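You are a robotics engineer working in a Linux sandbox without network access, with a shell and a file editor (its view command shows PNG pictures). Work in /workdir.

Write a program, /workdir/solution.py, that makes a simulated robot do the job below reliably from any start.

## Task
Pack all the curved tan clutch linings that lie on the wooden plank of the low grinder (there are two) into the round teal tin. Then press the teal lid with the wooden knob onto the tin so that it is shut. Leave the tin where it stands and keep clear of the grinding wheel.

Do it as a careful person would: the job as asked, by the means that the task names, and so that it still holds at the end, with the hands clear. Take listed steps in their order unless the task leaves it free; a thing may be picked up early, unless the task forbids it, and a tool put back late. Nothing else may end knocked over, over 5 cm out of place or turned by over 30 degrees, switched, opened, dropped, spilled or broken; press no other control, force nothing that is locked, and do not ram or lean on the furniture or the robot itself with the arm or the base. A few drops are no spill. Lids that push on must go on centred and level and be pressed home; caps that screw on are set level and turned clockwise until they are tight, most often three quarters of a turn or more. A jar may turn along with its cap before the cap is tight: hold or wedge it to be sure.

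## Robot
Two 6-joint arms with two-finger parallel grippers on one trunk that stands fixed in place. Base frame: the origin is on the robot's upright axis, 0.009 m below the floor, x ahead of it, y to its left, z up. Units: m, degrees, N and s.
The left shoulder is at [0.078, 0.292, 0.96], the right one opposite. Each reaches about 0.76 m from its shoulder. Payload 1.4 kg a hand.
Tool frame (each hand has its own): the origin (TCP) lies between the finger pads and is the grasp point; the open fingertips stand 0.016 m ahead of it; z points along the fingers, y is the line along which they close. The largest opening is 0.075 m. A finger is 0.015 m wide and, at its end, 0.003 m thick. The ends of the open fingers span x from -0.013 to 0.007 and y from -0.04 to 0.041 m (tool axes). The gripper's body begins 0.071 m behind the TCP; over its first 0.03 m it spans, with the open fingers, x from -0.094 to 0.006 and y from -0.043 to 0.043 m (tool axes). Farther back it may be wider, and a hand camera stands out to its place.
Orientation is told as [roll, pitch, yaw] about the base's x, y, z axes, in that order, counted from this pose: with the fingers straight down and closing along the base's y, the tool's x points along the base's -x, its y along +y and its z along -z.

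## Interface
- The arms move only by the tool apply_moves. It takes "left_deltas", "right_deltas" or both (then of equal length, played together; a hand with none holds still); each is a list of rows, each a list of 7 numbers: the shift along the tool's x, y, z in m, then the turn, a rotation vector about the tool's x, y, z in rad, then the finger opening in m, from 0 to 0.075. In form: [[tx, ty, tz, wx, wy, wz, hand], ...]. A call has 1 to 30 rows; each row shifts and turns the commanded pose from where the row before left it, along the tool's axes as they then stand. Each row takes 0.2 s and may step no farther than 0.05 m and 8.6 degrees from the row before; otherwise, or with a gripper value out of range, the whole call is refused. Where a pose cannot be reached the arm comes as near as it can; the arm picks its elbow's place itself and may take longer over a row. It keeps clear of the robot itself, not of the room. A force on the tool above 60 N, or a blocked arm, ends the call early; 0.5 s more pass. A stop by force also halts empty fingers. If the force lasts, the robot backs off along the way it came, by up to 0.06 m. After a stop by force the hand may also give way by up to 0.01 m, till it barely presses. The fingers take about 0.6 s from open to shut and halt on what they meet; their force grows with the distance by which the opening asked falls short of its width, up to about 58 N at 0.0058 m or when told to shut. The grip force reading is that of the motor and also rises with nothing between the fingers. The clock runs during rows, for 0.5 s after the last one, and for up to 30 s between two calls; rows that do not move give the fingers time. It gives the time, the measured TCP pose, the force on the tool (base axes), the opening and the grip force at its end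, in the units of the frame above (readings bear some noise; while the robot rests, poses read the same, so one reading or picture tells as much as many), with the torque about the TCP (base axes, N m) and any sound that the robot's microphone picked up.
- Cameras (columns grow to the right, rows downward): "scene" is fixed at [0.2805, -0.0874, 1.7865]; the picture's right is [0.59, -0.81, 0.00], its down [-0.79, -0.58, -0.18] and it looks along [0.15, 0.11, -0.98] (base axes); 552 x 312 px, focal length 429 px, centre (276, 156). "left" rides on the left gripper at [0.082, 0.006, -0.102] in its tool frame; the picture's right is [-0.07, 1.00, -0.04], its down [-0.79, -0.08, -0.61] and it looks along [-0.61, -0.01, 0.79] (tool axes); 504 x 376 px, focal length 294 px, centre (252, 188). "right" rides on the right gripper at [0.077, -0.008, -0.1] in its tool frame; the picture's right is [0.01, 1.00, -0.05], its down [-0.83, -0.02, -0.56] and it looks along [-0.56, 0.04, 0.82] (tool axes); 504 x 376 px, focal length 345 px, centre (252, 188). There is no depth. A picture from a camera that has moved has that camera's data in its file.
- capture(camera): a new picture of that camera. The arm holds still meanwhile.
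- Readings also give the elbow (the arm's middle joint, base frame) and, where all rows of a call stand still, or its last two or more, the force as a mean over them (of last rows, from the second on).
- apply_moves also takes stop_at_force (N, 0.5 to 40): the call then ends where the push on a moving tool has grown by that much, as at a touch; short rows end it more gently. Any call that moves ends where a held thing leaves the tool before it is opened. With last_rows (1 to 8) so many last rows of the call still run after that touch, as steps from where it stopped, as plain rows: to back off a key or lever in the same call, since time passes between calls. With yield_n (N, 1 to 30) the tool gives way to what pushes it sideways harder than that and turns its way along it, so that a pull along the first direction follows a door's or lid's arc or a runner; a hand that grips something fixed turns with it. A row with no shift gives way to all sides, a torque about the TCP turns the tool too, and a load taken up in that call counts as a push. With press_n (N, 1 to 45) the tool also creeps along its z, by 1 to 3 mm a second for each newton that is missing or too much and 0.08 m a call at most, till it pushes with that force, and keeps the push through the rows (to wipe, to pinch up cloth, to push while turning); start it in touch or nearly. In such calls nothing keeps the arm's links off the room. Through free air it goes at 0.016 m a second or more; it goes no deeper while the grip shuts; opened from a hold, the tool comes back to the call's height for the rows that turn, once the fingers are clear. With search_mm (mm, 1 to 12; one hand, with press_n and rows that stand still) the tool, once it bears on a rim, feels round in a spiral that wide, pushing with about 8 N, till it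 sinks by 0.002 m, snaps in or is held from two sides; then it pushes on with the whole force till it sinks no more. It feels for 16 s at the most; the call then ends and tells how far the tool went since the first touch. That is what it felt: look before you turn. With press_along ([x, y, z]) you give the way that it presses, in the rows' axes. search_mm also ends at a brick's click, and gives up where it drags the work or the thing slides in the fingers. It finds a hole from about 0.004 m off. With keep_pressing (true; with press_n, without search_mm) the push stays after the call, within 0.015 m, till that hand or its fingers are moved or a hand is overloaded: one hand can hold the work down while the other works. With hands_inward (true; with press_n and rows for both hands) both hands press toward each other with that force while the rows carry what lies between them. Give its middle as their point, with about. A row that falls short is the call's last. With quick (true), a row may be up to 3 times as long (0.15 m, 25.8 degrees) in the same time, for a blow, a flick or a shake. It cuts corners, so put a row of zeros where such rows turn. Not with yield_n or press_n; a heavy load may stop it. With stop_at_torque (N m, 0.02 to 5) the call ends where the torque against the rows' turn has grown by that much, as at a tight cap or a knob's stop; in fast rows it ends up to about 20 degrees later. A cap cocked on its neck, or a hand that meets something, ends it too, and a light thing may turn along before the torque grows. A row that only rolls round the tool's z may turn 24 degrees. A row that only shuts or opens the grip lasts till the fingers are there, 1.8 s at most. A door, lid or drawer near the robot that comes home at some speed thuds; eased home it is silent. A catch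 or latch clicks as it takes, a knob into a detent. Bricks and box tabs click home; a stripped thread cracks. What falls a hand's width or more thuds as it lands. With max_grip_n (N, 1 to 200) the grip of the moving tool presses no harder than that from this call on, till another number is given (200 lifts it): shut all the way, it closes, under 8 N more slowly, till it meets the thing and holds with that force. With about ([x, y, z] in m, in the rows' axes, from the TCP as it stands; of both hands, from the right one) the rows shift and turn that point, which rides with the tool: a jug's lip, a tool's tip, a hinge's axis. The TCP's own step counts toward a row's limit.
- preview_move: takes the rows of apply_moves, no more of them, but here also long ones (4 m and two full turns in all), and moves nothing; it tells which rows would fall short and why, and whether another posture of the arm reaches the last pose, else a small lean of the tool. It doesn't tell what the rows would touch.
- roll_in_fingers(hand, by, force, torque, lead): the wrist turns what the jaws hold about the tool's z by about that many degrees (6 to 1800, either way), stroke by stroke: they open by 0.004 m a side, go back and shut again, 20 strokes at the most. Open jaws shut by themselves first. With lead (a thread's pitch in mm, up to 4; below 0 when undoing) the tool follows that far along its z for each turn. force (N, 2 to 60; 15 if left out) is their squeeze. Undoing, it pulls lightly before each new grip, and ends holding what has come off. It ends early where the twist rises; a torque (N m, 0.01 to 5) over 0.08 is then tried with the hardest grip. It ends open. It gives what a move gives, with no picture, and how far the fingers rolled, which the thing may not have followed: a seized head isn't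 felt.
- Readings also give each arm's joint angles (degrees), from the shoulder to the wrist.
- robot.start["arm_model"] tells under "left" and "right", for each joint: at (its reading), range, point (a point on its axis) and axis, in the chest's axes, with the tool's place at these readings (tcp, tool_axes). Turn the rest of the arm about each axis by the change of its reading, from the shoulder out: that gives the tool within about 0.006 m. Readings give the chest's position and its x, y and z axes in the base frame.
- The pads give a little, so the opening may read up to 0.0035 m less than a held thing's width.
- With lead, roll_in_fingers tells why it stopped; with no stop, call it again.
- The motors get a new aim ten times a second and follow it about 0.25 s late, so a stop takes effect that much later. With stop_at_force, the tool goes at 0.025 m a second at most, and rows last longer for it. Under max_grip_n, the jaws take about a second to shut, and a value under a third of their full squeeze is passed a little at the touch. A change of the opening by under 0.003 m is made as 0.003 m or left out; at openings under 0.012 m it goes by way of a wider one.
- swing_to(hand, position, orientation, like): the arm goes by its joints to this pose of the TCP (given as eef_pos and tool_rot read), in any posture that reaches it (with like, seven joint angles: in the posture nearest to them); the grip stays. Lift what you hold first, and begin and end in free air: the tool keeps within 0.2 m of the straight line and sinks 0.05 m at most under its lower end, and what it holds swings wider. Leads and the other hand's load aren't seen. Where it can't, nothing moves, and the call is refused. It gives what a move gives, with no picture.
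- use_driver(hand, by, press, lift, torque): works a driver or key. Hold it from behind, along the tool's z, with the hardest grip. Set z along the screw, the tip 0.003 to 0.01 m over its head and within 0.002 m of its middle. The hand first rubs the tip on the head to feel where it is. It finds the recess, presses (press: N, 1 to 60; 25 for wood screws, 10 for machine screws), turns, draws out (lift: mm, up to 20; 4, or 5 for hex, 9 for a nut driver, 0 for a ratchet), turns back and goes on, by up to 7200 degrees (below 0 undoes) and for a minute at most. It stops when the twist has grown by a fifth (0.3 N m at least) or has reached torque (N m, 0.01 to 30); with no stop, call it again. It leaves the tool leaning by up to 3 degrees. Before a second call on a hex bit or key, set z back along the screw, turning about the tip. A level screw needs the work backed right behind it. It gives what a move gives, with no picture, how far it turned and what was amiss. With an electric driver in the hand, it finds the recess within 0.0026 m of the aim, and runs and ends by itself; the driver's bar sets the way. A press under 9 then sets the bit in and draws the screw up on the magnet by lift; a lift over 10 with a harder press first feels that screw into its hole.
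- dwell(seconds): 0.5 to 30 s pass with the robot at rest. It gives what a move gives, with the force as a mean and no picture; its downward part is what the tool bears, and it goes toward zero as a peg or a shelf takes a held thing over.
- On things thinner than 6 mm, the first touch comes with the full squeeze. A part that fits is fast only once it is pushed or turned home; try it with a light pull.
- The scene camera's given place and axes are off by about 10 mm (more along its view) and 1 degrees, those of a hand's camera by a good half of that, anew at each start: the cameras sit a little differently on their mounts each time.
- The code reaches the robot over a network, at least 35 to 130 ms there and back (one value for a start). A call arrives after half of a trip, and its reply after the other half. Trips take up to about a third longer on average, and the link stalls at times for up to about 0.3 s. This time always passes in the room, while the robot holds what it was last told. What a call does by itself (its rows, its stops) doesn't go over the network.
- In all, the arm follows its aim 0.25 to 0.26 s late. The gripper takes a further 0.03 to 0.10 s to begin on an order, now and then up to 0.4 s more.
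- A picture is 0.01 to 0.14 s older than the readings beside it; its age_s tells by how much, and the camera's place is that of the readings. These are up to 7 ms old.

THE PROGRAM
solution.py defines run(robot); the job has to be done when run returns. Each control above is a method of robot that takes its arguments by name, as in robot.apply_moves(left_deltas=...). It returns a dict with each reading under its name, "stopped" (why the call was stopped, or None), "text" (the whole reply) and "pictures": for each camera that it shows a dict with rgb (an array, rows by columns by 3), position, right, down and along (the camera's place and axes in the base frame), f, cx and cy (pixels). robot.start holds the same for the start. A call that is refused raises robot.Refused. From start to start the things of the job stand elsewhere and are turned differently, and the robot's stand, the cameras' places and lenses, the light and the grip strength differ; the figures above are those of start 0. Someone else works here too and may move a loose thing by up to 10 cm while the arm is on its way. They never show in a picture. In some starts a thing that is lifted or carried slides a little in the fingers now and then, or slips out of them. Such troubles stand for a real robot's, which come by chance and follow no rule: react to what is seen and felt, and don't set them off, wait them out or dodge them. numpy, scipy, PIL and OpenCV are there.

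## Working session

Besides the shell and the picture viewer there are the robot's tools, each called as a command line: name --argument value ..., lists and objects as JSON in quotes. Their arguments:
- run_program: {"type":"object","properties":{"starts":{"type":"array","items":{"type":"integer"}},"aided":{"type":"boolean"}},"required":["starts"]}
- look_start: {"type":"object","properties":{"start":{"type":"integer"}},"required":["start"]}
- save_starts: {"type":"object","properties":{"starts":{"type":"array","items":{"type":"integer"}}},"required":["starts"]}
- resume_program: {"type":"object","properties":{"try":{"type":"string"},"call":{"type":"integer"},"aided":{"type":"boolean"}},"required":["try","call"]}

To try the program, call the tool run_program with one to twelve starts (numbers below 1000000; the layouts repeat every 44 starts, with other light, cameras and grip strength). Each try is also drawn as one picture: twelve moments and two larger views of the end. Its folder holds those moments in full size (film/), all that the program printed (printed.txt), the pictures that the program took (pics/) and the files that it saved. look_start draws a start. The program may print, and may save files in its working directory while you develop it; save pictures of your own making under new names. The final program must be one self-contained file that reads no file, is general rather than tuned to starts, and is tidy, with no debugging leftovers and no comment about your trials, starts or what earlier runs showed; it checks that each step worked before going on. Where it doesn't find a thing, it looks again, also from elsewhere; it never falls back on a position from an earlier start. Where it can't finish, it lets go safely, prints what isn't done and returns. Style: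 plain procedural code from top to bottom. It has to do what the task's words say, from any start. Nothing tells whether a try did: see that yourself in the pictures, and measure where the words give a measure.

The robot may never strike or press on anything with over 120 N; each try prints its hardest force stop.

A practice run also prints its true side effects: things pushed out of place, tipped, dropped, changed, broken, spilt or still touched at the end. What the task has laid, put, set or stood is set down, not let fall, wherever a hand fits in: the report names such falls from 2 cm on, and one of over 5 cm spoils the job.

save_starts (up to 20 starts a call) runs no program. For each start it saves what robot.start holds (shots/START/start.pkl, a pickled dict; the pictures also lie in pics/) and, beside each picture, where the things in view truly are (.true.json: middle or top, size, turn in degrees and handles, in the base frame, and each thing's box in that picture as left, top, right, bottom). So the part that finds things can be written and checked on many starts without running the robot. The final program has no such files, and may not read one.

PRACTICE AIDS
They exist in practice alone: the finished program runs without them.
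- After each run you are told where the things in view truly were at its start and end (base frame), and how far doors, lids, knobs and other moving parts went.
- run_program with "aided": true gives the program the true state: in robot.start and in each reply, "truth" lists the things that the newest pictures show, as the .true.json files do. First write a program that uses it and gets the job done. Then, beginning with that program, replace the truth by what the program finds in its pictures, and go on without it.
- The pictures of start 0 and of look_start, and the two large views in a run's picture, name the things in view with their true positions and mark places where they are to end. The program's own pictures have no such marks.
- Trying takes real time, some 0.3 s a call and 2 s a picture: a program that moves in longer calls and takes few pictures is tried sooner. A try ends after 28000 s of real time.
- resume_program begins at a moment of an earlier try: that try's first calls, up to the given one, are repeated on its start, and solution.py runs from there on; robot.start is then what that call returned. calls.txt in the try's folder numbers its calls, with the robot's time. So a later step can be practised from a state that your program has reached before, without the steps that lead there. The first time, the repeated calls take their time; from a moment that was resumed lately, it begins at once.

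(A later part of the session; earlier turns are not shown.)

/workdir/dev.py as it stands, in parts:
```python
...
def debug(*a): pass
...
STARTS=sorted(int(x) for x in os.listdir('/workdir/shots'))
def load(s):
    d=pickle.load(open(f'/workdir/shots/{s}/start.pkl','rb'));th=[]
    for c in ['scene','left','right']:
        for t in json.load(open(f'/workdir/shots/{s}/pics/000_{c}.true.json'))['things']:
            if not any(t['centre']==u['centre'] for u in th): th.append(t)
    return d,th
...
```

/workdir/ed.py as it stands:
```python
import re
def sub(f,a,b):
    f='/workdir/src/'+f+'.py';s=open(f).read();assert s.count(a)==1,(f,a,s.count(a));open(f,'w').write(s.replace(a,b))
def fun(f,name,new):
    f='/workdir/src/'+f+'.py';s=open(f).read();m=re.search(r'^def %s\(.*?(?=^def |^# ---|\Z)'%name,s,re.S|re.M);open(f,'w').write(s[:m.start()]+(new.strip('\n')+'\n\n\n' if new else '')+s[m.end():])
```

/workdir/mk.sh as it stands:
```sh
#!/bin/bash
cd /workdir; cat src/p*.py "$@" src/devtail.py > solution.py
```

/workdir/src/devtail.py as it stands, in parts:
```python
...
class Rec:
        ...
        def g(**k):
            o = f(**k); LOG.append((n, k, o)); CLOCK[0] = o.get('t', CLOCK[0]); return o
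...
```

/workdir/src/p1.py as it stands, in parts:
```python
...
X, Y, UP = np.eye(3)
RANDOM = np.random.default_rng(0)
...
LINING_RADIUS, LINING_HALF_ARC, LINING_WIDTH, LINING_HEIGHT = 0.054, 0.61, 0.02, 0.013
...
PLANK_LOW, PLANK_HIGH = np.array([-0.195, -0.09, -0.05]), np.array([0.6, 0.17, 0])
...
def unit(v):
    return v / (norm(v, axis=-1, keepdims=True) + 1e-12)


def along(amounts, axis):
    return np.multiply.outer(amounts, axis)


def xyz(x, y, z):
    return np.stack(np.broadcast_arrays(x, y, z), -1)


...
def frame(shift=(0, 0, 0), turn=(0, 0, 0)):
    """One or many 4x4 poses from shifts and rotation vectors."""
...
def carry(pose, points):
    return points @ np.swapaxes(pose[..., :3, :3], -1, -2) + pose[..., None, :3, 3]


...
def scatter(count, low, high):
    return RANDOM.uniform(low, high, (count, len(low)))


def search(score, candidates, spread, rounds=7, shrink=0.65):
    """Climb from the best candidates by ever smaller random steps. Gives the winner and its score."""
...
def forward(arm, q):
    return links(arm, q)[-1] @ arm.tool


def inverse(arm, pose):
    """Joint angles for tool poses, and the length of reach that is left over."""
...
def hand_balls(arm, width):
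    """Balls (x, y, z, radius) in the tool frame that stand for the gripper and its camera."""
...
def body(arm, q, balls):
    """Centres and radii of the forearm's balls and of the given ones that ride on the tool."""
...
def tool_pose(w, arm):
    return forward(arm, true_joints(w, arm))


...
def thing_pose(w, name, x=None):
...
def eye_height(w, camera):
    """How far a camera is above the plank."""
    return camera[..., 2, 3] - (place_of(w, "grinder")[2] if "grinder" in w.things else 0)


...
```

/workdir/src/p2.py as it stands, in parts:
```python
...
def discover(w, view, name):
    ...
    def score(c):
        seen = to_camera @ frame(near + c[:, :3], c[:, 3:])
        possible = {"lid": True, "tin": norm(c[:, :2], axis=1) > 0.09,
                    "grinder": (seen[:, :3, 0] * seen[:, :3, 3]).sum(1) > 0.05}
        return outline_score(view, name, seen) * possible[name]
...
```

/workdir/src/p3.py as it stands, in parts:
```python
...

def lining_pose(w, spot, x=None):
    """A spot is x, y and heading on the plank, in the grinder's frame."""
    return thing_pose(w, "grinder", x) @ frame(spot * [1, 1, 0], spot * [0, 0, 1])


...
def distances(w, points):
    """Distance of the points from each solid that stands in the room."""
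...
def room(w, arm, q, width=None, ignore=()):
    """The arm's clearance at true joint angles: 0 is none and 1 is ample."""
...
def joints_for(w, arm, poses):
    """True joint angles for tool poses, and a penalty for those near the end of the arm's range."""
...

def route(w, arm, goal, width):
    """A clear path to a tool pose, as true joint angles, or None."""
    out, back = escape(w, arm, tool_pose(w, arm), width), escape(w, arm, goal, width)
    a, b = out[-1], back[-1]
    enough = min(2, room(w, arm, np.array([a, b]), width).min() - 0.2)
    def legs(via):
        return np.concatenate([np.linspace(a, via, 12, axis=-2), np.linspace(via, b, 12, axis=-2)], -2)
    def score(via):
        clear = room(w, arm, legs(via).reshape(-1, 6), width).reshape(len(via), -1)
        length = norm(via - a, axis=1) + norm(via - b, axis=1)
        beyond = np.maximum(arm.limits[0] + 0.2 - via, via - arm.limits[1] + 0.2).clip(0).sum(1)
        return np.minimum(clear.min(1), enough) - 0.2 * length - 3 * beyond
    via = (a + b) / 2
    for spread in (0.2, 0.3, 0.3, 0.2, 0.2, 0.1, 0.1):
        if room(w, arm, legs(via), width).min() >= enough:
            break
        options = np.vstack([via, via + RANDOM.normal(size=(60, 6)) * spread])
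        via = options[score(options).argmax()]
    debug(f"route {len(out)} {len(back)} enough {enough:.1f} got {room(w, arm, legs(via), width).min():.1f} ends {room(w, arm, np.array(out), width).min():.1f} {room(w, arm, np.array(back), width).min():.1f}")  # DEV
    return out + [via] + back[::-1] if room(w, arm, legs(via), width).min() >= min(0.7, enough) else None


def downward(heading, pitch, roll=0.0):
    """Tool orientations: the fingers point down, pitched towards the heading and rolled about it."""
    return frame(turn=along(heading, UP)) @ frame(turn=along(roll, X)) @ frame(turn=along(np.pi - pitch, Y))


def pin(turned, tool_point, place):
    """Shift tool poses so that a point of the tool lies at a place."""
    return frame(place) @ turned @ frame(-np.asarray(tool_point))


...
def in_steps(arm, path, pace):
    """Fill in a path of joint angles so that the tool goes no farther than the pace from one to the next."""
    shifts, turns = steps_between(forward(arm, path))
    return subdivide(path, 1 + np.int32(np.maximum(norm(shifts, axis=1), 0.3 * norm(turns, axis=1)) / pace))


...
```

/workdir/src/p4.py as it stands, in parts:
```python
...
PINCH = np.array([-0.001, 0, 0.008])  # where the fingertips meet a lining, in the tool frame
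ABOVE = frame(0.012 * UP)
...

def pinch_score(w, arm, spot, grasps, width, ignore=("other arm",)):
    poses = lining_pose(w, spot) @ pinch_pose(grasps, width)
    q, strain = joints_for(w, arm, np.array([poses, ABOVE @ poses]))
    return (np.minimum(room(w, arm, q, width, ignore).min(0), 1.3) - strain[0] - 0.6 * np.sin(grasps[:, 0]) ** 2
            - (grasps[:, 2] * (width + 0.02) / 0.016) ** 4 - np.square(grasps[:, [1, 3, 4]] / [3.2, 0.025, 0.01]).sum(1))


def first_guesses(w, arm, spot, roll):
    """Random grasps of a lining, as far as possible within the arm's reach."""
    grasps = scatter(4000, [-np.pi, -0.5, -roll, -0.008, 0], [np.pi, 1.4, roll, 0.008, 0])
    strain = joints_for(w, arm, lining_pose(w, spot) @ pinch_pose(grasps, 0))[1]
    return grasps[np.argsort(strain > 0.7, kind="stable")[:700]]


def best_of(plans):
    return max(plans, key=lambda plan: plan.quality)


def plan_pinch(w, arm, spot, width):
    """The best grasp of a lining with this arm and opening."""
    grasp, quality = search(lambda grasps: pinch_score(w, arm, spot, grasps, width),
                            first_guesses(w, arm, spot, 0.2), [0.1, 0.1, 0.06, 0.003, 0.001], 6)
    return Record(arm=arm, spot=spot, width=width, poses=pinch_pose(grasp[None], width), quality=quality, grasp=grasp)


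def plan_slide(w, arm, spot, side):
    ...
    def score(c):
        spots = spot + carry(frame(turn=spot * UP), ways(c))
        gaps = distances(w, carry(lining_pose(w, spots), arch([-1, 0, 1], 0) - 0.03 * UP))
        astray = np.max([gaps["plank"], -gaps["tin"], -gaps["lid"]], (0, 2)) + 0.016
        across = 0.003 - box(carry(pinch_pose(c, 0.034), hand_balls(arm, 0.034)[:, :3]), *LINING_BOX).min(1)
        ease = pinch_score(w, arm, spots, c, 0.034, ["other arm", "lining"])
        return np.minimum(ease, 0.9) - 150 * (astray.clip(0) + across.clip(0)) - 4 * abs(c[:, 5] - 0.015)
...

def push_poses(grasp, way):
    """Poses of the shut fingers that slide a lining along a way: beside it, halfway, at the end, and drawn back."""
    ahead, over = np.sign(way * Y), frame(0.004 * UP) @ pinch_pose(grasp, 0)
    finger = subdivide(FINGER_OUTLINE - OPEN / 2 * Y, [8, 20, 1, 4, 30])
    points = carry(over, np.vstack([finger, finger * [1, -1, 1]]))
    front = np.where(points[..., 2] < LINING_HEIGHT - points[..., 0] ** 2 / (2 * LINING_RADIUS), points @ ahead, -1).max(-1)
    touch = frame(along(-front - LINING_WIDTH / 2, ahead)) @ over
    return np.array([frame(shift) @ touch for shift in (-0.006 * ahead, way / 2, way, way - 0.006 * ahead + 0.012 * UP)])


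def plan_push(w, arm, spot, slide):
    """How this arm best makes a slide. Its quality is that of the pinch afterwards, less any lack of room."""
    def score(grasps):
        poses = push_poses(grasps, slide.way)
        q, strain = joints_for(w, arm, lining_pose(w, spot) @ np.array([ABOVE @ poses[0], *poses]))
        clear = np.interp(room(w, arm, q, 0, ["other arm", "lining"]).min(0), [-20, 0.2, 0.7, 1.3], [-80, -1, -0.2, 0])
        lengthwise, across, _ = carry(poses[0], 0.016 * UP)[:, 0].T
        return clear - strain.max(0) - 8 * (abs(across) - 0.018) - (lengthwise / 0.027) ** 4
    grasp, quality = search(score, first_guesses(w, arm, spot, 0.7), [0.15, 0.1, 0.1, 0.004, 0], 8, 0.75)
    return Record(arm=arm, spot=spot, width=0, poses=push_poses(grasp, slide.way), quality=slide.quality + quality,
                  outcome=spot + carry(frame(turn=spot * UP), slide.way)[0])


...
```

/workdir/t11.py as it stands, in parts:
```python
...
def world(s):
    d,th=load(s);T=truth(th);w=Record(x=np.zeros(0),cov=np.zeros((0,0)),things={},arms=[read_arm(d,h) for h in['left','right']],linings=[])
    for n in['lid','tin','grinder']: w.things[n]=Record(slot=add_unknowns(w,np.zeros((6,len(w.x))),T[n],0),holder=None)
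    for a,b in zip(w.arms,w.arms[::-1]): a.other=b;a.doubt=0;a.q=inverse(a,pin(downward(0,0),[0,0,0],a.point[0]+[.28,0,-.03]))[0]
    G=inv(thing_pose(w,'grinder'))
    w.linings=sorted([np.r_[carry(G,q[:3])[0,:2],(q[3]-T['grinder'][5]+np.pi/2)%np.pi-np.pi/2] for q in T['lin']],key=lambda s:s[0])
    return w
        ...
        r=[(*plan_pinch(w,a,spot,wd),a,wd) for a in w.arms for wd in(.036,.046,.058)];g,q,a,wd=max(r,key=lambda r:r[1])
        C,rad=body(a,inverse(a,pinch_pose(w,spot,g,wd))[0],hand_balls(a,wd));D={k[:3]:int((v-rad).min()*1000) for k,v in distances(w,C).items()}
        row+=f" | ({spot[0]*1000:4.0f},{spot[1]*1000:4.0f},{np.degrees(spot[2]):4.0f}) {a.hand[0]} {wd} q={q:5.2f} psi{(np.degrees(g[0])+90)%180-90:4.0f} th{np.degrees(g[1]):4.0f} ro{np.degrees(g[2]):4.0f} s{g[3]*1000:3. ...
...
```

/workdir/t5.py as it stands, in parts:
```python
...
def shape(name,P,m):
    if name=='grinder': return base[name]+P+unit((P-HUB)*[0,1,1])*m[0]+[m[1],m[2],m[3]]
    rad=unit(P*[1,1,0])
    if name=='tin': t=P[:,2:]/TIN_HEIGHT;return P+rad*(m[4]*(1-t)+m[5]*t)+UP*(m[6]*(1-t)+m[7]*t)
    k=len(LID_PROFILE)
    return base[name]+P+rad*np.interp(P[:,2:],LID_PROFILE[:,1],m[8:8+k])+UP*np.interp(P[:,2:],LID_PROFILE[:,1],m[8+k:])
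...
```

```bash
cd /workdir && cat > e.py <<'E'
from ed import *
fun('p3','escape','''
def overhang(points):
    """How far points, given in the grinder's frame, lie beyond the plank's edge."""
    return np.maximum(PLANK_LOW - points, points - PLANK_HIGH)[..., :2].max(-1)


def exposure(w, arm, q):
    """How badly a carried thing would land from here, by its height and its nearness to the plank's edge."""
    if not len(arm.load):
        return np.zeros(q.shape[:-1])
    middle = carry(inv(thing_pose(w, "grinder")) @ forward(arm, q), arm.load[:, :3]).mean(-2)
    return (overhang(middle) / 0.025 + 1).clip(0) + middle[..., 2] / 0.08


def escape(w, arm, pose, width):
    """Short steps from a tight pose out to free air, as true joint angles."""
    path = [joints_for(w, arm, pose)[0]]
    heading, best = UP, room(w, arm, path[0], width)
    while (best < 2.5 or eye_height(w, pose @ arm.mount) < 0.025) and len(path) < 20:
        ways = unit(heading + RANDOM.normal(size=(150, 3)) * 0.7)
        q, strain = joints_for(w, arm, frame(0.007 * ways) @ pose)
        rooms = room(w, arm, q, width) - strain
        pick = np.argmax(np.minimum(rooms, min(best + 1, 3)) + ways @ (0.15 * heading + 0.1 * UP) - 0.6 * exposure(w, arm, q))
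        heading, best, pose = ways[pick], rooms[pick], frame(0.007 * ways[pick]) @ pose
        path.append(q[pick])
    return path
''')
fun('p3','route','''
def route(w, arm, goal, width):
    """A clear path to a tool pose, as true joint angles, or None. Its one bend is a point of the direct way, shifted."""
    out, back = escape(w, arm, tool_pose(w, arm), width), escape(w, arm, goal, width)
    a, b = out[-1], back[-1]
    enough = min(2, room(w, arm, np.array([a, b]), width).min() - 0.2)
    def bends(c):
        return joints_for(w, arm, frame(c[..., :3]) @ forward(arm, a + (b - a) * c[..., 3:].clip(0, 1)))
    def legs(via):
        return np.concatenate([np.linspace(a, via, 12), np.linspace(via, b, 12)])
    def score(c):
        via, strain = bends(c)
        return (np.minimum(room(w, arm, legs(via), width).min(0), enough) - 0.5 * exposure(w, arm, legs(via)).mean(0)
                - 0.2 * (norm(via - a, axis=1) + norm(via - b, axis=1)) - (strain - 0.7).clip(0))
    via = (a + b) / 2
    if room(w, arm, legs(via), width).min() < enough:
        options = scatter(400, [-0.2, -0.2, -0.05, 0], [0.2, 0.2, 0.25, 1])
        options[:, :3] *= RANDOM.random((400, 1))
        via = bends(search(score, options, [0.015, 0.015, 0.015, 0.1], 2)[0])[0]
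    debug(f"route {len(out)} {len(back)} enough {enough:.1f} got {room(w, arm, legs(via), width).min():.1f} ends {room(w, arm, np.array(out), width).min():.1f} {room(w, arm, np.array(back), width).min():.1f}")  # DEV
    return out + [via] + back[::-1] if room(w, arm, legs(via), width).min() >= min(0.7, enough) else None
''')
sub('p2','possible = {"lid": True, "tin"','possible = {"lid": (norm(c[:, :2], axis=1) > 0.06) | (c[:, 2] > -0.002), "tin"')
E
python3 e.py; cat > t41.py <<'E'
from dev import *
def stats(w,arm,p,width):
    if p is None: return 'None'
    q=in_steps(arm,np.array(p),0.005);P=forward(arm,q);r=room(w,arm,q,width);s=f"len {norm(np.diff(P[:,:3,3],axis=0),axis=1).sum()*1000:4.0f} room {r.min():4.1f}/{r[len(r)//3:2*len(r)//3+1].min():4.1f}"
    if len(arm.load):
        m=carry(inv(thing_pose(w,'grinder'))@P,arm.load[:,:3]).mean(-2);s+=f" zmax {m[:,2].max()*1000:3.0f} over {overhang(m).max()*1000:4.0f}"
    return s
for f in sorted(glob.glob('routes/*.pkl'))[int(sys.argv[1])::2]:
    for i,b,h,goal,width,p in pickle.load(open(f,'rb')):
        w=pickle.loads(b);arm=w.arms[h=='right'];t=time.time();n=route(w,arm,goal,width);t=time.time()-t
        if len(arm.load) or t>1: print(f[7:-4],i,h[0],len(arm.load),'| old',stats(w,arm,p,width),'| new',stats(w,arm,n,width),f'{t:.0f}s')
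E
export OMP_NUM_THREADS=1; (python3 t41.py 0 > o0.txt &  python3 t41.py 1 > o1.txt; wait); cat o0.txt o1.txt | sed 's/_start/ /; s/  */ /g' | sort -k5,5n | cut -c5-
```

```text
141 40 r 0 | old len 377 room 2.1/ 5.5 | new len 246 room 2.0/ 2.2 2s
141 73 r 0 | old len 530 room 5.1/ 5.4 | new len 511 room 1.1/ 1.3 1s
142 38 r 0 | old len 265 room 2.8/ 4.9 | new len 263 room 2.0/ 3.3 2s
142 46 r 0 | old len 211 room 1.4/ 3.2 | new len 192 room 1.4/ 2.2 2s
142 69 r 0 | old len 473 room 2.3/ 2.3 | new len 420 room 2.1/ 2.1 1s
152 40 r 0 | old len 263 room 2.3/ 3.3 | new len 238 room 2.1/ 3.2 2s
154 39 r 0 | old len 516 room 2.4/ 5.9 | new len 258 room 2.0/ 3.0 2s
154 85 r 0 | old len 391 room 2.9/ 3.0 | new len 403 room 2.0/ 2.0 1s
155 49 r 0 | old len 313 room 1.5/ 4.6 | new len 246 room 1.5/ 2.2 2s
155 72 r 0 | old len 216 room 2.2/ 2.2 | new len 43 room 2.1/ 2.1 1s
155 75 r 0 | old len 395 room 4.1/ 5.2 | new len 402 room 2.5/ 2.5 2s
155 85 r 0 | old len 314 room 3.0/ 4.7 | new len 272 room 2.1/ 3.9 1s
165 17 l 0 | old len 453 room 2.3/ 7.6 | new len 472 room 1.3/ 8.2 2s
165 37 r 0 | old len 288 room 2.6/ 8.3 | new len 293 room 2.0/ 9.1 2s
165 42 r 0 | old len 258 room 3.0/ 5.0 | new len 223 room 2.0/ 2.2 2s
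165 56 l 0 | old len 560 room 2.0/ 8.9 | new len 559 room 1.9/ 9.3 2s
167 40 l 0 | old len 587 room 2.3/ 5.3 | new len 597 room 2.0/ 8.0 2s
167 62 r 0 | old len 533 room 0.2/ 3.2 | new len 497 room 0.2/ 2.0 2s
167 88 r 0 | old len 399 room 2.1/ 2.9 | new len 375 room 2.1/ 2.7 2s
4400 30 r 0 | old len 198 room 2.7/ 3.3 | new len 70 room 2.1/ 2.1 2s
4400 33 r 0 | old len 157 room 3.3/ 5.1 | new len 130 room 2.1/ 2.7 2s
4400 72 r 0 | old len 394 room 2.3/ 2.3 | new len 388 room 1.2/ 1.9 2s
4445 61 r 0 | old len 393 room 2.5/ 7.9 | new len 389 room 1.5/ 4.3 2s
4490 32 r 0 | old len 212 room 2.1/ 2.1 | new len 98 room 2.5/ 2.5 2s
4490 60 r 0 | old len 642 room 2.8/ 5.7 | new len 467 room 2.1/ 2.2 1s
4535 58 r 0 | old len 95 room 2.8/ 2.8 | new len 52 room 2.2/ 2.5 2s
4535 61 r 0 | old len 463 room 2.3/ 4.5 | new len 445 room 1.9/ 1.9 2s
4535 90 r 0 | old len 106 room 2.2/ 3.7 | new len 74 room 2.0/ 2.0 2s
4535 92 r 0 | old len 388 room 3.7/ 7.5 | new len 350 room 2.2/ 3.9 1s
4625 41 l 0 | old len 515 room 2.2/ 8.6 | new len 521 room 1.7/ 9.0 2s
4625 59 l 0 | old len 224 room 2.4/ 5.0 | new len 207 room 2.2/ 2.2 1s
4670 52 r 0 | old len 246 room 3.3/ 3.7 | new len 96 room 2.0/ 2.0 2s
4670 55 r 0 | old len 439 room 5.4/ 5.4 | new len 455 room 1.1/ 2.7 1s
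4715 38 r 0 | old len 211 room 1.9/ 3.6 | new len 195 room 2.2/ 2.5 2s
4715 58 r 0 | old len 398 room 2.6/ 2.6 | new len 402 room 1.6/ 1.6 1s
4760 17 l 0 | old len 447 room 2.4/ 6.8 | new len 460 room 1.6/ 8.2 2s
4760 56 r 0 | old len 170 room 2.9/ 3.2 | new len 79 room 2.2/ 2.2 1s
4760 60 r 0 | old len 430 room 2.0/ 2.2 | new len 439 room 1.3/ 2.1 1s
4895 32 r 0 | old len 94 room 2.4/ 3.4 | new len 68 room 2.3/ 2.5 2s
4895 35 r 0 | old len 151 room 2.1/ 3.3 | new len 137 room 2.1/ 2.5 2s
4895 59 r 0 | old len 478 room 2.5/ 8.0 | new len 444 room 1.9/ 2.6 1s
4895 72 r 0 | old len 299 room 3.0/ 5.3 | new len 288 room 2.1/ 5.4 1s
4940 38 r 0 | old len 558 room 3.1/ 3.6 | new len 377 room 3.1/ 3.1 2s
4940 55 r 0 | old len 157 room 3.8/ 5.3 | new len 66 room 2.2/ 2.3 2s
141 22 r 14 | old len 248 room 0.8/ 2.6 zmax 85 over 11 | new len 184 room 0.8/ 2.1 zmax 85 over -1 2s
141 24 r 14 | old len 2 room 3.2/ 3.3 zmax 85 over -57 | new len 2 room 3.2/ 3.3 zmax 85 over -57 0s
141 62 r 14 | old len 309 room 0.8/ 3.1 zmax 169 over -15 | new len 180 room 0.8/ 2.1 zmax 88 over -14 2s
142 24 r 14 | old len 334 room 0.8/ 3.9 zmax 80 over 78 | new len 192 room 0.8/ 2.3 zmax 80 over -1 2s
142 59 r 14 | old len 181 room 0.7/ 3.0 zmax 86 over -19 | new len 170 room 0.7/ 2.5 zmax 86 over -19 2s
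150 25 r 14 | old len 219 room 0.8/ 3.5 zmax 111 over 5 | new len 162 room 0.8/ 2.8 zmax 91 over -7 2s
150 64 r 14 | old len 217 room 0.8/ 3.0 zmax 128 over -20 | new len 167 room 0.8/ 2.1 zmax 81 over -20 2s
152 25 r 14 | old len 520 room 0.8/ 3.5 zmax 128 over 184 | new len 158 room 0.8/ 2.4 zmax 95 over -14 2s
152 77 r 14 | old len 370 room 0.8/ 4.6 zmax 159 over 56 | new len 175 room 0.8/ 2.2 zmax 87 over -23 2s
154 24 r 14 | old len 258 room 0.7/ 3.5 zmax 111 over 27 | new len 178 room 0.7/ 2.2 zmax 81 over -5 2s
154 75 r 14 | old len 365 room 0.7/ 3.2 zmax 91 over 96 | new len 170 room 0.7/ 2.0 zmax 84 over -25 2s
155 25 r 14 | old len 275 room 0.8/ 3.8 zmax 84 over 22 | new len 180 room 0.8/ 2.1 zmax 79 over -9 2s
155 62 r 14 | old len 273 room 0.9/ 4.0 zmax 149 over -28 | new len 191 room 0.9/ 2.2 zmax 89 over -25 2s
165 26 l 14 | old len 206 room 0.8/ 3.9 zmax 105 over -20 | new len 184 room 0.8/ 2.4 zmax 83 over -20 2s
165 64 l 14 | old len 218 room 0.8/ 3.1 zmax 82 over 13 | new len 164 room 0.8/ 2.2 zmax 82 over -22 2s
167 24 r 14 | old len 185 room 0.8/ 2.3 zmax 84 over -5 | new len 164 room 0.8/ 2.0 zmax 84 over -12 2s
167 49 l 14 | old len 188 room 0.7/ 2.9 zmax 83 over -15 | new len 178 room 0.7/ 2.0 zmax 83 over -21 2s
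4400 23 r 14 | old len 440 room 0.4/ 2.6 zmax 88 over 103 | new len 203 room 0.4/ 2.0 zmax 88 over -7 2s
4400 58 r 14 | old len 299 room 0.8/ 3.6 zmax 139 over -52 | new len 286 room 0.8/ 2.1 zmax 94 over -51 2s
4445 25 r 14 | old len 330 room 0.8/ 3.8 zmax 101 over 53 | new len 189 room 0.8/ 2.5 zmax 82 over -1 2s
4445 47 r 14 | old len 452 room 0.9/ 3.0 zmax 193 over 17 | new len 193 room 0.9/ 2.2 zmax 88 over -25 2s
4490 25 r 14 | old len 326 room 0.8/ 3.6 zmax 171 over -43 | new len 260 room 0.8/ 2.4 zmax 90 over -7 2s
4490 49 r 14 | old len 232 room 0.8/ 2.8 zmax 101 over 8 | new len 183 room 0.8/ 2.9 zmax 89 over -11 2s
4535 24 r 14 | old len 282 room 0.9/ 2.1 zmax 97 over 52 | new len 165 room 0.9/ 2.2 zmax 85 over -17 2s
4535 50 r 14 | old len 197 room 0.8/ 2.9 zmax 98 over -32 | new len 217 room 0.8/ 2.2 zmax 89 over -25 2s
4580 22 r 14 | old len 646 room 0.8/ 2.4 zmax 90 over 239 | new len 183 room 0.8/ 2.2 zmax 88 over -4 2s
4580 45 r 14 | old len 233 room 0.8/ 2.9 zmax 88 over 1 | new len 180 room 0.8/ 2.0 zmax 84 over -9 2s
4625 22 r 14 | old len 458 room 0.8/ 4.0 zmax 212 over -23 | new len 200 room 0.8/ 2.1 zmax 92 over -33 2s
4625 49 l 14 | old len 181 room 0.8/ 2.1 zmax 87 over -16 | new len 167 room 0.8/ 2.5 zmax 80 over -19 2s
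4670 22 r 14 | old len 419 room 0.8/ 3.1 zmax 95 over 125 | new len 174 room 0.8/ 2.6 zmax 81 over -5 2s
4670 44 r 14 | old len 179 room 0.8/ 2.7 zmax 88 over -50 | new len 190 room 0.8/ 2.1 zmax 88 over -41 2s
4715 23 r 14 | old len 223 room 0.8/ 3.6 zmax 101 over 18 | new len 157 room 0.8/ 2.4 zmax 94 over -13 2s
4715 46 r 14 | old len 1424 room 0.8/ 6.2 zmax 704 over -10 | new len 196 room 0.8/ 2.8 zmax 97 over -25 2s
4760 25 l 14 | old len 190 room 0.8/ 3.8 zmax 98 over -16 | new len 166 room 0.8/ 2.1 zmax 80 over -14 2s
4760 49 r 14 | old len 270 room 0.8/ 3.2 zmax 139 over -33 | new len 200 room 0.8/ 2.2 zmax 88 over -25 2s
4895 23 r 14 | old len 366 room 0.8/ 4.6 zmax 93 over 109 | new len 163 room 0.8/ 2.0 zmax 82 over -17 2s
4895 48 r 14 | old len 494 room 0.8/ 4.1 zmax 235 over -24 | new len 205 room 0.8/ 2.2 zmax 92 over -25 2s
4940 48 r 14 | old len 381 room 0.8/ 3.2 zmax 151 over 6 | new len 242 room 0.8/ 2.0 zmax 91 over -25 2s
4985 29 r 14 | old len 313 room 0.6/ 2.3 zmax 103 over 61 | new len 191 room 0.6/ 2.3 zmax 83 over -7 2s
4985 52 l 14 | old len 208 room 0.8/ 2.8 zmax 88 over -59 | new len 178 room 0.8/ 2.1 zmax 88 over -59 2s
141 87 l 32 | old len 355 room 2.3/ 4.7 zmax 178 over 2 | new len 182 room 2.1/ 2.1 zmax 77 over -42 1s
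142 79 l 32 | old len 205 room 2.6/ 3.7 zmax 109 over -38 | new len 164 room 2.1/ 2.1 zmax 77 over -48 2s
150 82 l 32 | old len 281 room 2.5/ 3.5 zmax 134 over -24 | new len 172 room 2.0/ 2.0 zmax 77 over -44 1s
152 101 l 32 | old len 308 room 2.0/ 5.4 zmax 135 over 3 | new len 178 room 2.0/ 2.0 zmax 77 over -43 2s
154 99 l 32 | old len 264 room 2.5/ 3.6 zmax 101 over -2 | new len 179 room 2.0/ 2.0 zmax 77 over -43 1s
155 84 l 32 | old len 253 room 2.3/ 3.5 zmax 144 over -42 | new len 177 room 2.0/ 2.0 zmax 77 over -41 2s
165 88 l 32 | old len 298 room 2.4/ 6.1 zmax 154 over -12 | new len 168 room 2.0/ 2.0 zmax 77 over -41 2s
167 70 r 32 | old len 478 room 1.2/ 2.5 zmax 215 over 47 | new len 265 room 1.2/ 2.3 zmax 77 over 2 2s
4400 86 l 32 | old len 319 room 2.1/ 2.8 zmax 77 over 22 | new len 167 room 2.1/ 2.1 zmax 77 over -40 1s
4445 73 l 32 | old len 356 room 2.3/ 3.7 zmax 77 over 56 | new len 175 room 2.0/ 2.0 zmax 77 over -42 2s
4490 70 l 32 | old len 229 room 2.3/ 4.3 zmax 105 over -29 | new len 177 room 2.0/ 2.0 zmax 77 over -43 1s
4535 73 l 32 | old len 291 room 1.7/ 3.5 zmax 141 over -23 | new len 182 room 1.7/ 2.0 zmax 77 over -40 2s
4580 63 l 32 | old len 350 room 2.3/ 4.7 zmax 164 over 8 | new len 187 room 2.1/ 2.1 zmax 77 over -32 2s
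4625 66 l 32 | old len 204 room 2.6/ 4.4 zmax 115 over -43 | new len 166 room 2.1/ 2.1 zmax 77 over -43 1s
4670 67 l 32 | old len 221 room 2.1/ 4.0 zmax 103 over -41 | new len 182 room 2.0/ 2.0 zmax 77 over -42 1s
4715 69 l 32 | old len 267 room 2.3/ 4.4 zmax 117 over -6 | new len 179 room 2.0/ 2.0 zmax 77 over -40 1s
4760 75 l 32 | old len 362 room 2.1/ 4.2 zmax 169 over 21 | new len 185 room 2.1/ 2.1 zmax 77 over -41 2s
4895 71 l 32 | old len 367 room 2.6/ 5.8 zmax 136 over 50 | new len 171 room 2.0/ 2.1 zmax 77 over -45 1s
4985 69 l 32 | old len 271 room 2.3/ 4.3 zmax 133 over -23 | new len 168 room 2.0/ 2.1 zmax 77 over -40 1s
```

```bash
cd /workdir && cat > e.py <<'E'
from ed import *
sub('p3','np.linspace(a, via, 12), np.linspace(via, b, 12)','np.linspace(a, via, 20), np.linspace(via, b, 20)')
sub('p3','''        return (np.minimum(room(w, arm, legs(via), width).min(0), enough) - 0.5 * exposure(w, arm, legs(via)).mean(0)
''','''        rooms = room(w, arm, legs(via), width)
        return (np.minimum(rooms.min(0), enough) + np.mean(0.15 * np.minimum(rooms, 5) - 0.7 * exposure(w, arm, legs(via)), 0)
''')
sub('p3','''def lining_pose(w, spot, x=None):
    """A spot is x, y and heading on the plank, in the grinder's frame."""
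    return thing_pose(w, "grinder", x) @ frame(spot * [1, 1, 0], spot * [0, 0, 1])
''','''def spot_pose(spot):
    """A spot is x, y and heading on the plank, in the grinder's frame."""
    return frame(spot * [1, 1, 0], spot * UP)


def lining_pose(w, spot, x=None):
    return thing_pose(w, "grinder", x) @ spot_pose(spot)
''')
fun('p4','pinch_pose','''
def fingertips(width):
    return xyz([0.006, -0.007, 0.006, -0.007], np.array([1, 1, -1, -1]) * (width / 2 + 0.002), 0.016)


def pinch_pose(spot, grasp, width):
    """Tool poses in a lining's frame for grasps: heading, pitch, roll, and shift along and across the lining.

    A fingertip beyond the plank's edge stays higher, so that it does not catch the edge as it closes.
    """
    heading, pitch, roll, lengthwise, across = grasp.T[:5]
    pose = pin(downward(heading, pitch, roll), PINCH, xyz(lengthwise, across, 0))
    tips = carry(spot_pose(spot) @ pose, fingertips(width))
    lowest = np.interp(overhang(tips), [-0.012, -0.005], [0.0025, 0.006])
    return frame(along((lowest - tips[..., 2]).max(-1), UP)) @ pose
''')
fun('p4','pinch_score','''
def pinch_score(w, arm, spot, grasps, width, ignore=("other arm",)):
    local = pinch_pose(spot, grasps, width)
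    poses = lining_pose(w, spot) @ local
    q, strain = joints_for(w, arm, np.array([poses, ABOVE @ poses]))
    upper_tip = carry(local, fingertips(LINING_WIDTH))[..., 2].reshape(-1, 2, 2).min(2).max(1)
    return (np.minimum(room(w, arm, q, width, ignore).min(0), 1.3) - strain[0] - 0.6 * np.sin(grasps[:, 0]) ** 2
            - ((upper_tip - 0.0025) / 0.008) ** 4 - np.square(grasps[:, 1:5] / [3.2, 0.6, 0.025, 0.01]).sum(1))
''')
sub('p4','lining_pose(w, spot) @ pinch_pose(grasps, 0))','lining_pose(w, spot) @ pinch_pose(spot, grasps, 0))')
sub('p4','poses=pinch_pose(grasp[None], width)','poses=pinch_pose(spot, grasp[None], width)')
sub('p4','carry(pinch_pose(c, 0.034)','carry(pinch_pose(spots, c, 0.034)')
sub('p4','def push_poses(grasp, way):','def push_poses(spot, grasp, way):')
sub('p4','frame(0.004 * UP) @ pinch_pose(grasp, 0)','frame(0.0035 * UP) @ pinch_pose(spot, grasp, 0)')
sub('p4','poses = push_poses(grasps, slide.way)','poses = push_poses(spot, grasps, slide.way)')
sub('p4','poses=push_poses(grasp, slide.way)','poses=push_poses(spot, grasp, slide.way)')
E
python3 e.py
cat > t42.py <<'E'
from t11 import *
for s in STARTS[int(sys.argv[1])::2]:
    w=world(s);row=''
    for k in range(len(w.linings)):
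        p=best_of(plan_pinch(w,a,sp,wd) for sp in w.linings for a in w.arms for wd in(.032,.046));spot=p.spot;a=p.arm;g=p.grasp
        C,rad=body(a,inverse(a,lining_pose(w,spot)@p.poses[0])[0],hand_balls(a,p.width));D={k[:3]:int((v-rad).min()*1000) for k,v in distances(w,C).items()}
        T=carry(spot_pose(spot)@p.poses[0],fingertips(p.width));U=carry(p.poses[0],fingertips(.02))[:,2].reshape(2,2).min(1).max()
        row+=f" | ({spot[0]*1000:4.0f},{spot[1]*1000:4.0f},{np.degrees(spot[2]):3.0f}) {a.hand[0]}{p.width*1000:.0f} q={p.quality:5.2f} psi{(np.degrees(g[0])+90)%180-90:3.0f} th{np.degrees(g[1]):3.0f} w{D['gri']:3d} ov{overhang(T).max()*1000:3.0f} up{U*1000:2.0f}"
        w.linings=[x for x in w.linings if x is not spot]
    print(f'{s:2d}',row)
E
export OMP_NUM_THREADS=1; (python3 t41.py 0 > o0.txt &  python3 t41.py 1 > o1.txt; wait); cat o0.txt o1.txt | sed 's/.*| new//' | awk '{gsub("/"," ");print}' | awk '{if($6=="zmax"){n++;if($7>z)z=$7;if($9>o||n==1)o=$9}else{m++;if($4<1.8)b++}}END{print n,z,o,m,b}'; grep -c None o0.txt o1.txt;  (python3 t42.py 0 > o2.txt &  python3 t42.py 1 > o3.txt; wait); sort -n o2.txt o3.txt
```

```text
59 113 2 45 3
o0.txt:0
o1.txt:0
 0  | (-129, -66,-14) r46 q= 0.84 psi-29 th 35 w 19 ov -2 up 7 | ( -51,   7, 52) r32 q= 0.10 psi 17 th 76 w 13 ov-90 up 5
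 1  | (-124, -73,-19) r46 q= 1.18 psi-15 th 32 w 19 ov  6 up 6 | ( -42, -45, 48) r46 q= 1.12 psi -8 th 68 w 18 ov-27 up 3
 2  | ( -50, -38, 68) l46 q= 1.09 psi-13 th 71 w 18 ov-37 up 3 | (-133, -68,-17) r46 q= 1.06 psi-26 th 40 w 20 ov -2 up 6
 3  | (-119, -70,  1) l32 q= 0.85 psi 11 th 50 w 72 ov -3 up 7 | ( -35, -38, 18) r46 q= 0.66 psi 24 th 76 w 22 ov-33 up 5
 4  | (-143, -74,-21) r46 q= 1.17 psi-16 th 40 w 20 ov  5 up 6 | ( -44, -60,-10) r46 q= 0.61 psi 34 th 58 w 17 ov -9 up 7
 5  | ( -56, -37, 38) r46 q= 1.06 psi 13 th 70 w 19 ov-40 up 6 | (-143, -68,-10) l32 q= 0.75 psi 11 th 58 w103 ov -5 up 7
 6  | (-128, -75,-22) r46 q= 1.18 psi-17 th 33 w 17 ov  6 up 6 | ( -46, -23, 80) r32 q= 0.74 psi -6 th 68 w 14 ov-63 up 6
 7  | ( -67, -51,-88) r46 q= 1.16 psi -8 th 56 w 15 ov-39 up 5 | (-145, -73,-22) r46 q= 1.16 psi-16 th 41 w 20 ov  4 up 6
 8  | (-126, -69,  5) l32 q= 0.88 psi  7 th 52 w 81 ov -4 up 7 | ( -53, -35, 20) r46 q= 0.52 psi 28 th 69 w 16 ov-43 up 6
 9  | (-121, -71,-18) r46 q= 1.00 psi-29 th 38 w 18 ov -1 up 7 | ( -45, -24,-30) r46 q=-0.81 psi-76 th 67 w 11 ov-67 up 7
10  | (-119, -69,-10) r46 q= 0.98 psi-28 th 31 w 18 ov  2 up 7 | ( -42, -53,-25) r32 q=-0.06 psi 28 th 48 w 10 ov-20 up 7
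11  | (-143, -68,-30) r46 q= 1.15 psi-16 th 43 w 25 ov -2 up 5 | ( -40, -42,  4) r46 q= 0.36 psi 33 th 68 w 15 ov-32 up 6
12  | (-137, -71,-16) r46 q= 1.02 psi-27 th 40 w 19 ov  1 up 7 | ( -36, -35, 27) r46 q= 0.76 psi 16 th 71 w 21 ov-34 up 4
13  | (-130, -67,-12) r46 q= 0.88 psi-29 th 39 w 19 ov -2 up 7 | ( -47, -16,-80) r32 q= 0.17 psi-22 th 70 w 12 ov-74 up 7
14  | ( -47, -42, 61) r46 q= 1.02 psi-15 th 63 w 17 ov-28 up 5 | (-120, -64,  2) l32 q= 0.66 psi 13 th 58 w 87 ov-10 up 6
15  | (-139, -70,-18) r46 q= 1.07 psi-26 th 40 w 20 ov -0 up 6 | ( -41, -34, 50) r46 q= 0.93 psi -8 th 71 w 21 ov-32 up 4
16  | ( -46, -35, 43) r46 q= 1.07 psi  4 th 68 w 18 ov-36 up 3 | (-136, -65,-11) r32 q= 0.61 psi-12 th 38 w 17 ov -8 up 7
17  | (-137, -74,-24) r46 q= 1.17 psi-16 th 35 w 21 ov  5 up 6 | ( -51, -53,-24) r46 q=-0.02 psi 46 th 58 w 15 ov-12 up 7
18  | (-135, -65,-11) r32 q= 0.63 psi-12 th 38 w 16 ov -9 up 7 | ( -39, -43,-28) r46 q=-0.37 psi 57 th 66 w 12 ov-25 up 7
19  | (-144, -66, -9) l32 q= 0.83 psi  9 th 59 w107 ov -6 up 6 | ( -42, -23, 18) l46 q= 0.25 psi 35 th 74 w 18 ov-53 up 5
20  | (-144, -66,-14) r32 q= 0.73 psi-10 th 39 w 17 ov -7 up 7 | ( -39, -26,-48) r46 q=-0.74 psi-58 th 69 w  8 ov-70 up 7
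21  | (-128, -68,-11) r46 q= 0.77 psi-31 th 32 w 19 ov  0 up 6 | ( -46,   5, 85) r32 q= 0.35 psi-10 th 76 w 14 ov-87 up 7
22  | (-127, -69,-16) r46 q= 1.01 psi-26 th 33 w 19 ov  1 up 7 | ( -37, -31,-39) r46 q=-0.97 psi 72 th 74 w 13 ov-37 up 7
23  | (-122, -72,-21) r46 q= 1.18 psi-15 th 32 w 18 ov  5 up 6 | ( -50, -25, 15) r32 q= 0.12 psi 29 th 65 w 13 ov-55 up 6
24  | (-117, -67,-11) r46 q= 0.86 psi-28 th 31 w 19 ov -1 up 7 | ( -50, -30,-72) r46 q= 0.26 psi-34 th 65 w 13 ov-60 up 8
25  | (-128, -73,-25) r46 q= 1.20 psi-10 th 34 w 20 ov  5 up 6 | ( -31,  61,-60) r32 q=-1.56 psi-61 th 52 w  5 ov-77 up 8
26  | (-128, -68,-13) r46 q= 0.96 psi-27 th 34 w 20 ov  1 up 7 | ( -56, -44,-79) r46 q= 0.80 psi-26 th 64 w 16 ov-45 up 7
27  | (-122, -68,-12) r46 q= 0.91 psi-28 th 30 w 18 ov  1 up 7 | ( -55,  -1,-68) r32 q= 0.02 psi-28 th 69 w 12 ov-88 up 7
28  | ( -51, -30, 68) r46 q= 1.05 psi-12 th 71 w 17 ov-44 up 3 | (-136, -64,-11) l32 q= 0.57 psi 15 th 59 w100 ov -9 up 6
29  | ( -27, -56, 34) r46 q= 1.12 psi -4 th 73 w 22 ov-13 up 3 | (-145, -70,-18) r46 q= 1.08 psi-21 th 44 w 21 ov  2 up 6
30  | ( -51, -37, 33) l46 q= 1.01 psi 16 th 73 w 20 ov-40 up 5 | (-133, -68, -8) r46 q= 0.70 psi-33 th 40 w 19 ov -1 up 7
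31  | (-142, -63,-14) r32 q= 0.75 psi -8 th 38 w 17 ov-11 up 7 | ( -55, -45,-11) r32 q= 0.14 psi 10 th 47 w 12 ov-25 up 8
32  | ( -66, -22, 69) r32 q= 0.98 psi -1 th 71 w 21 ov-64 up 4 | (-143, -64,-17) r32 q= 0.71 psi -5 th 40 w 18 ov-10 up 7
33  | (-143, -65,-13) r32 q= 0.71 psi-11 th 41 w 18 ov -9 up 7 | ( -33, -45,-20) r46 q=-0.15 psi 49 th 68 w 14 ov-26 up 6
34  | ( -61, -10, 60) r32 q= 0.67 psi  5 th 72 w 17 ov-75 up 5 | (-136, -62,-11) l32 q= 0.64 psi 13 th 58 w 96 ov-10 up 6
35  | (-139, -68,-10) l32 q= 0.73 psi 11 th 47 w 76 ov -4 up 7 | ( -44, -48,-21) r46 q=-0.13 psi 49 th 64 w 14 ov-21 up 6
36  | (-128, -72,-17) r46 q= 1.13 psi-21 th 36 w 19 ov  3 up 6 | ( -58,  -3, 62) r32 q= 0.41 psi  6 th 70 w 13 ov-79 up 5
37  | ( -46, -35, 71) r32 q= 0.85 psi  1 th 70 w 16 ov-49 up 6 | (-125, -66, -6) r46 q= 0.65 psi-33 th 35 w 18 ov -2 up 7
39  | (-118, -75,-22) r46 q= 1.21 psi-13 th 28 w 19 ov  8 up 6 | ( -47, -47,-23) r32 q=-0.04 psi 15 th 48 w 10 ov-24 up 8
40  | (-114, -71,-18) r46 q= 1.19 psi-14 th 30 w 19 ov  4 up 6 | ( -51, -19, 46) l46 q= 0.80 psi 15 th 80 w 18 ov-59 up 4
41  | ( -60, -28, 81) r46 q= 1.02 psi-13 th 67 w 18 ov-51 up 5 | (-136, -63,-11) r32 q= 0.65 psi-15 th 38 w 18 ov-11 up 6
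42  | ( -59, -44, 13) r46 q= 0.68 psi 28 th 63 w 17 ov-30 up 6 | (-136, -65,-11) r46 q= 0.59 psi-33 th 39 w 20 ov -4 up 7
43  | (-126, -69,-14) r46 q= 1.08 psi-24 th 36 w 19 ov  1 up 6 | ( -38, -40, 22) l46 q= 0.86 psi 20 th 71 w 21 ov-32 up 4
```

```bash
cd /workdir && ./mk.sh && python3 -c "print([4400+45*l for l in range(44)])"
```

```text
[4400, 4445, 4490, 4535, 4580, 4625, 4670, 4715, 4760, 4805, 4850, 4895, 4940, 4985, 5030, 5075, 5120, 5165, 5210, 5255, 5300, 5345, 5390, 5435, 5480, 5525, 5570, 5615, 5660, 5705, 5750, 5795, 5840, 5885, 5930, 5975, 6020, 6065, 6110, 6155, 6200, 6245, 6290, 6335]
```

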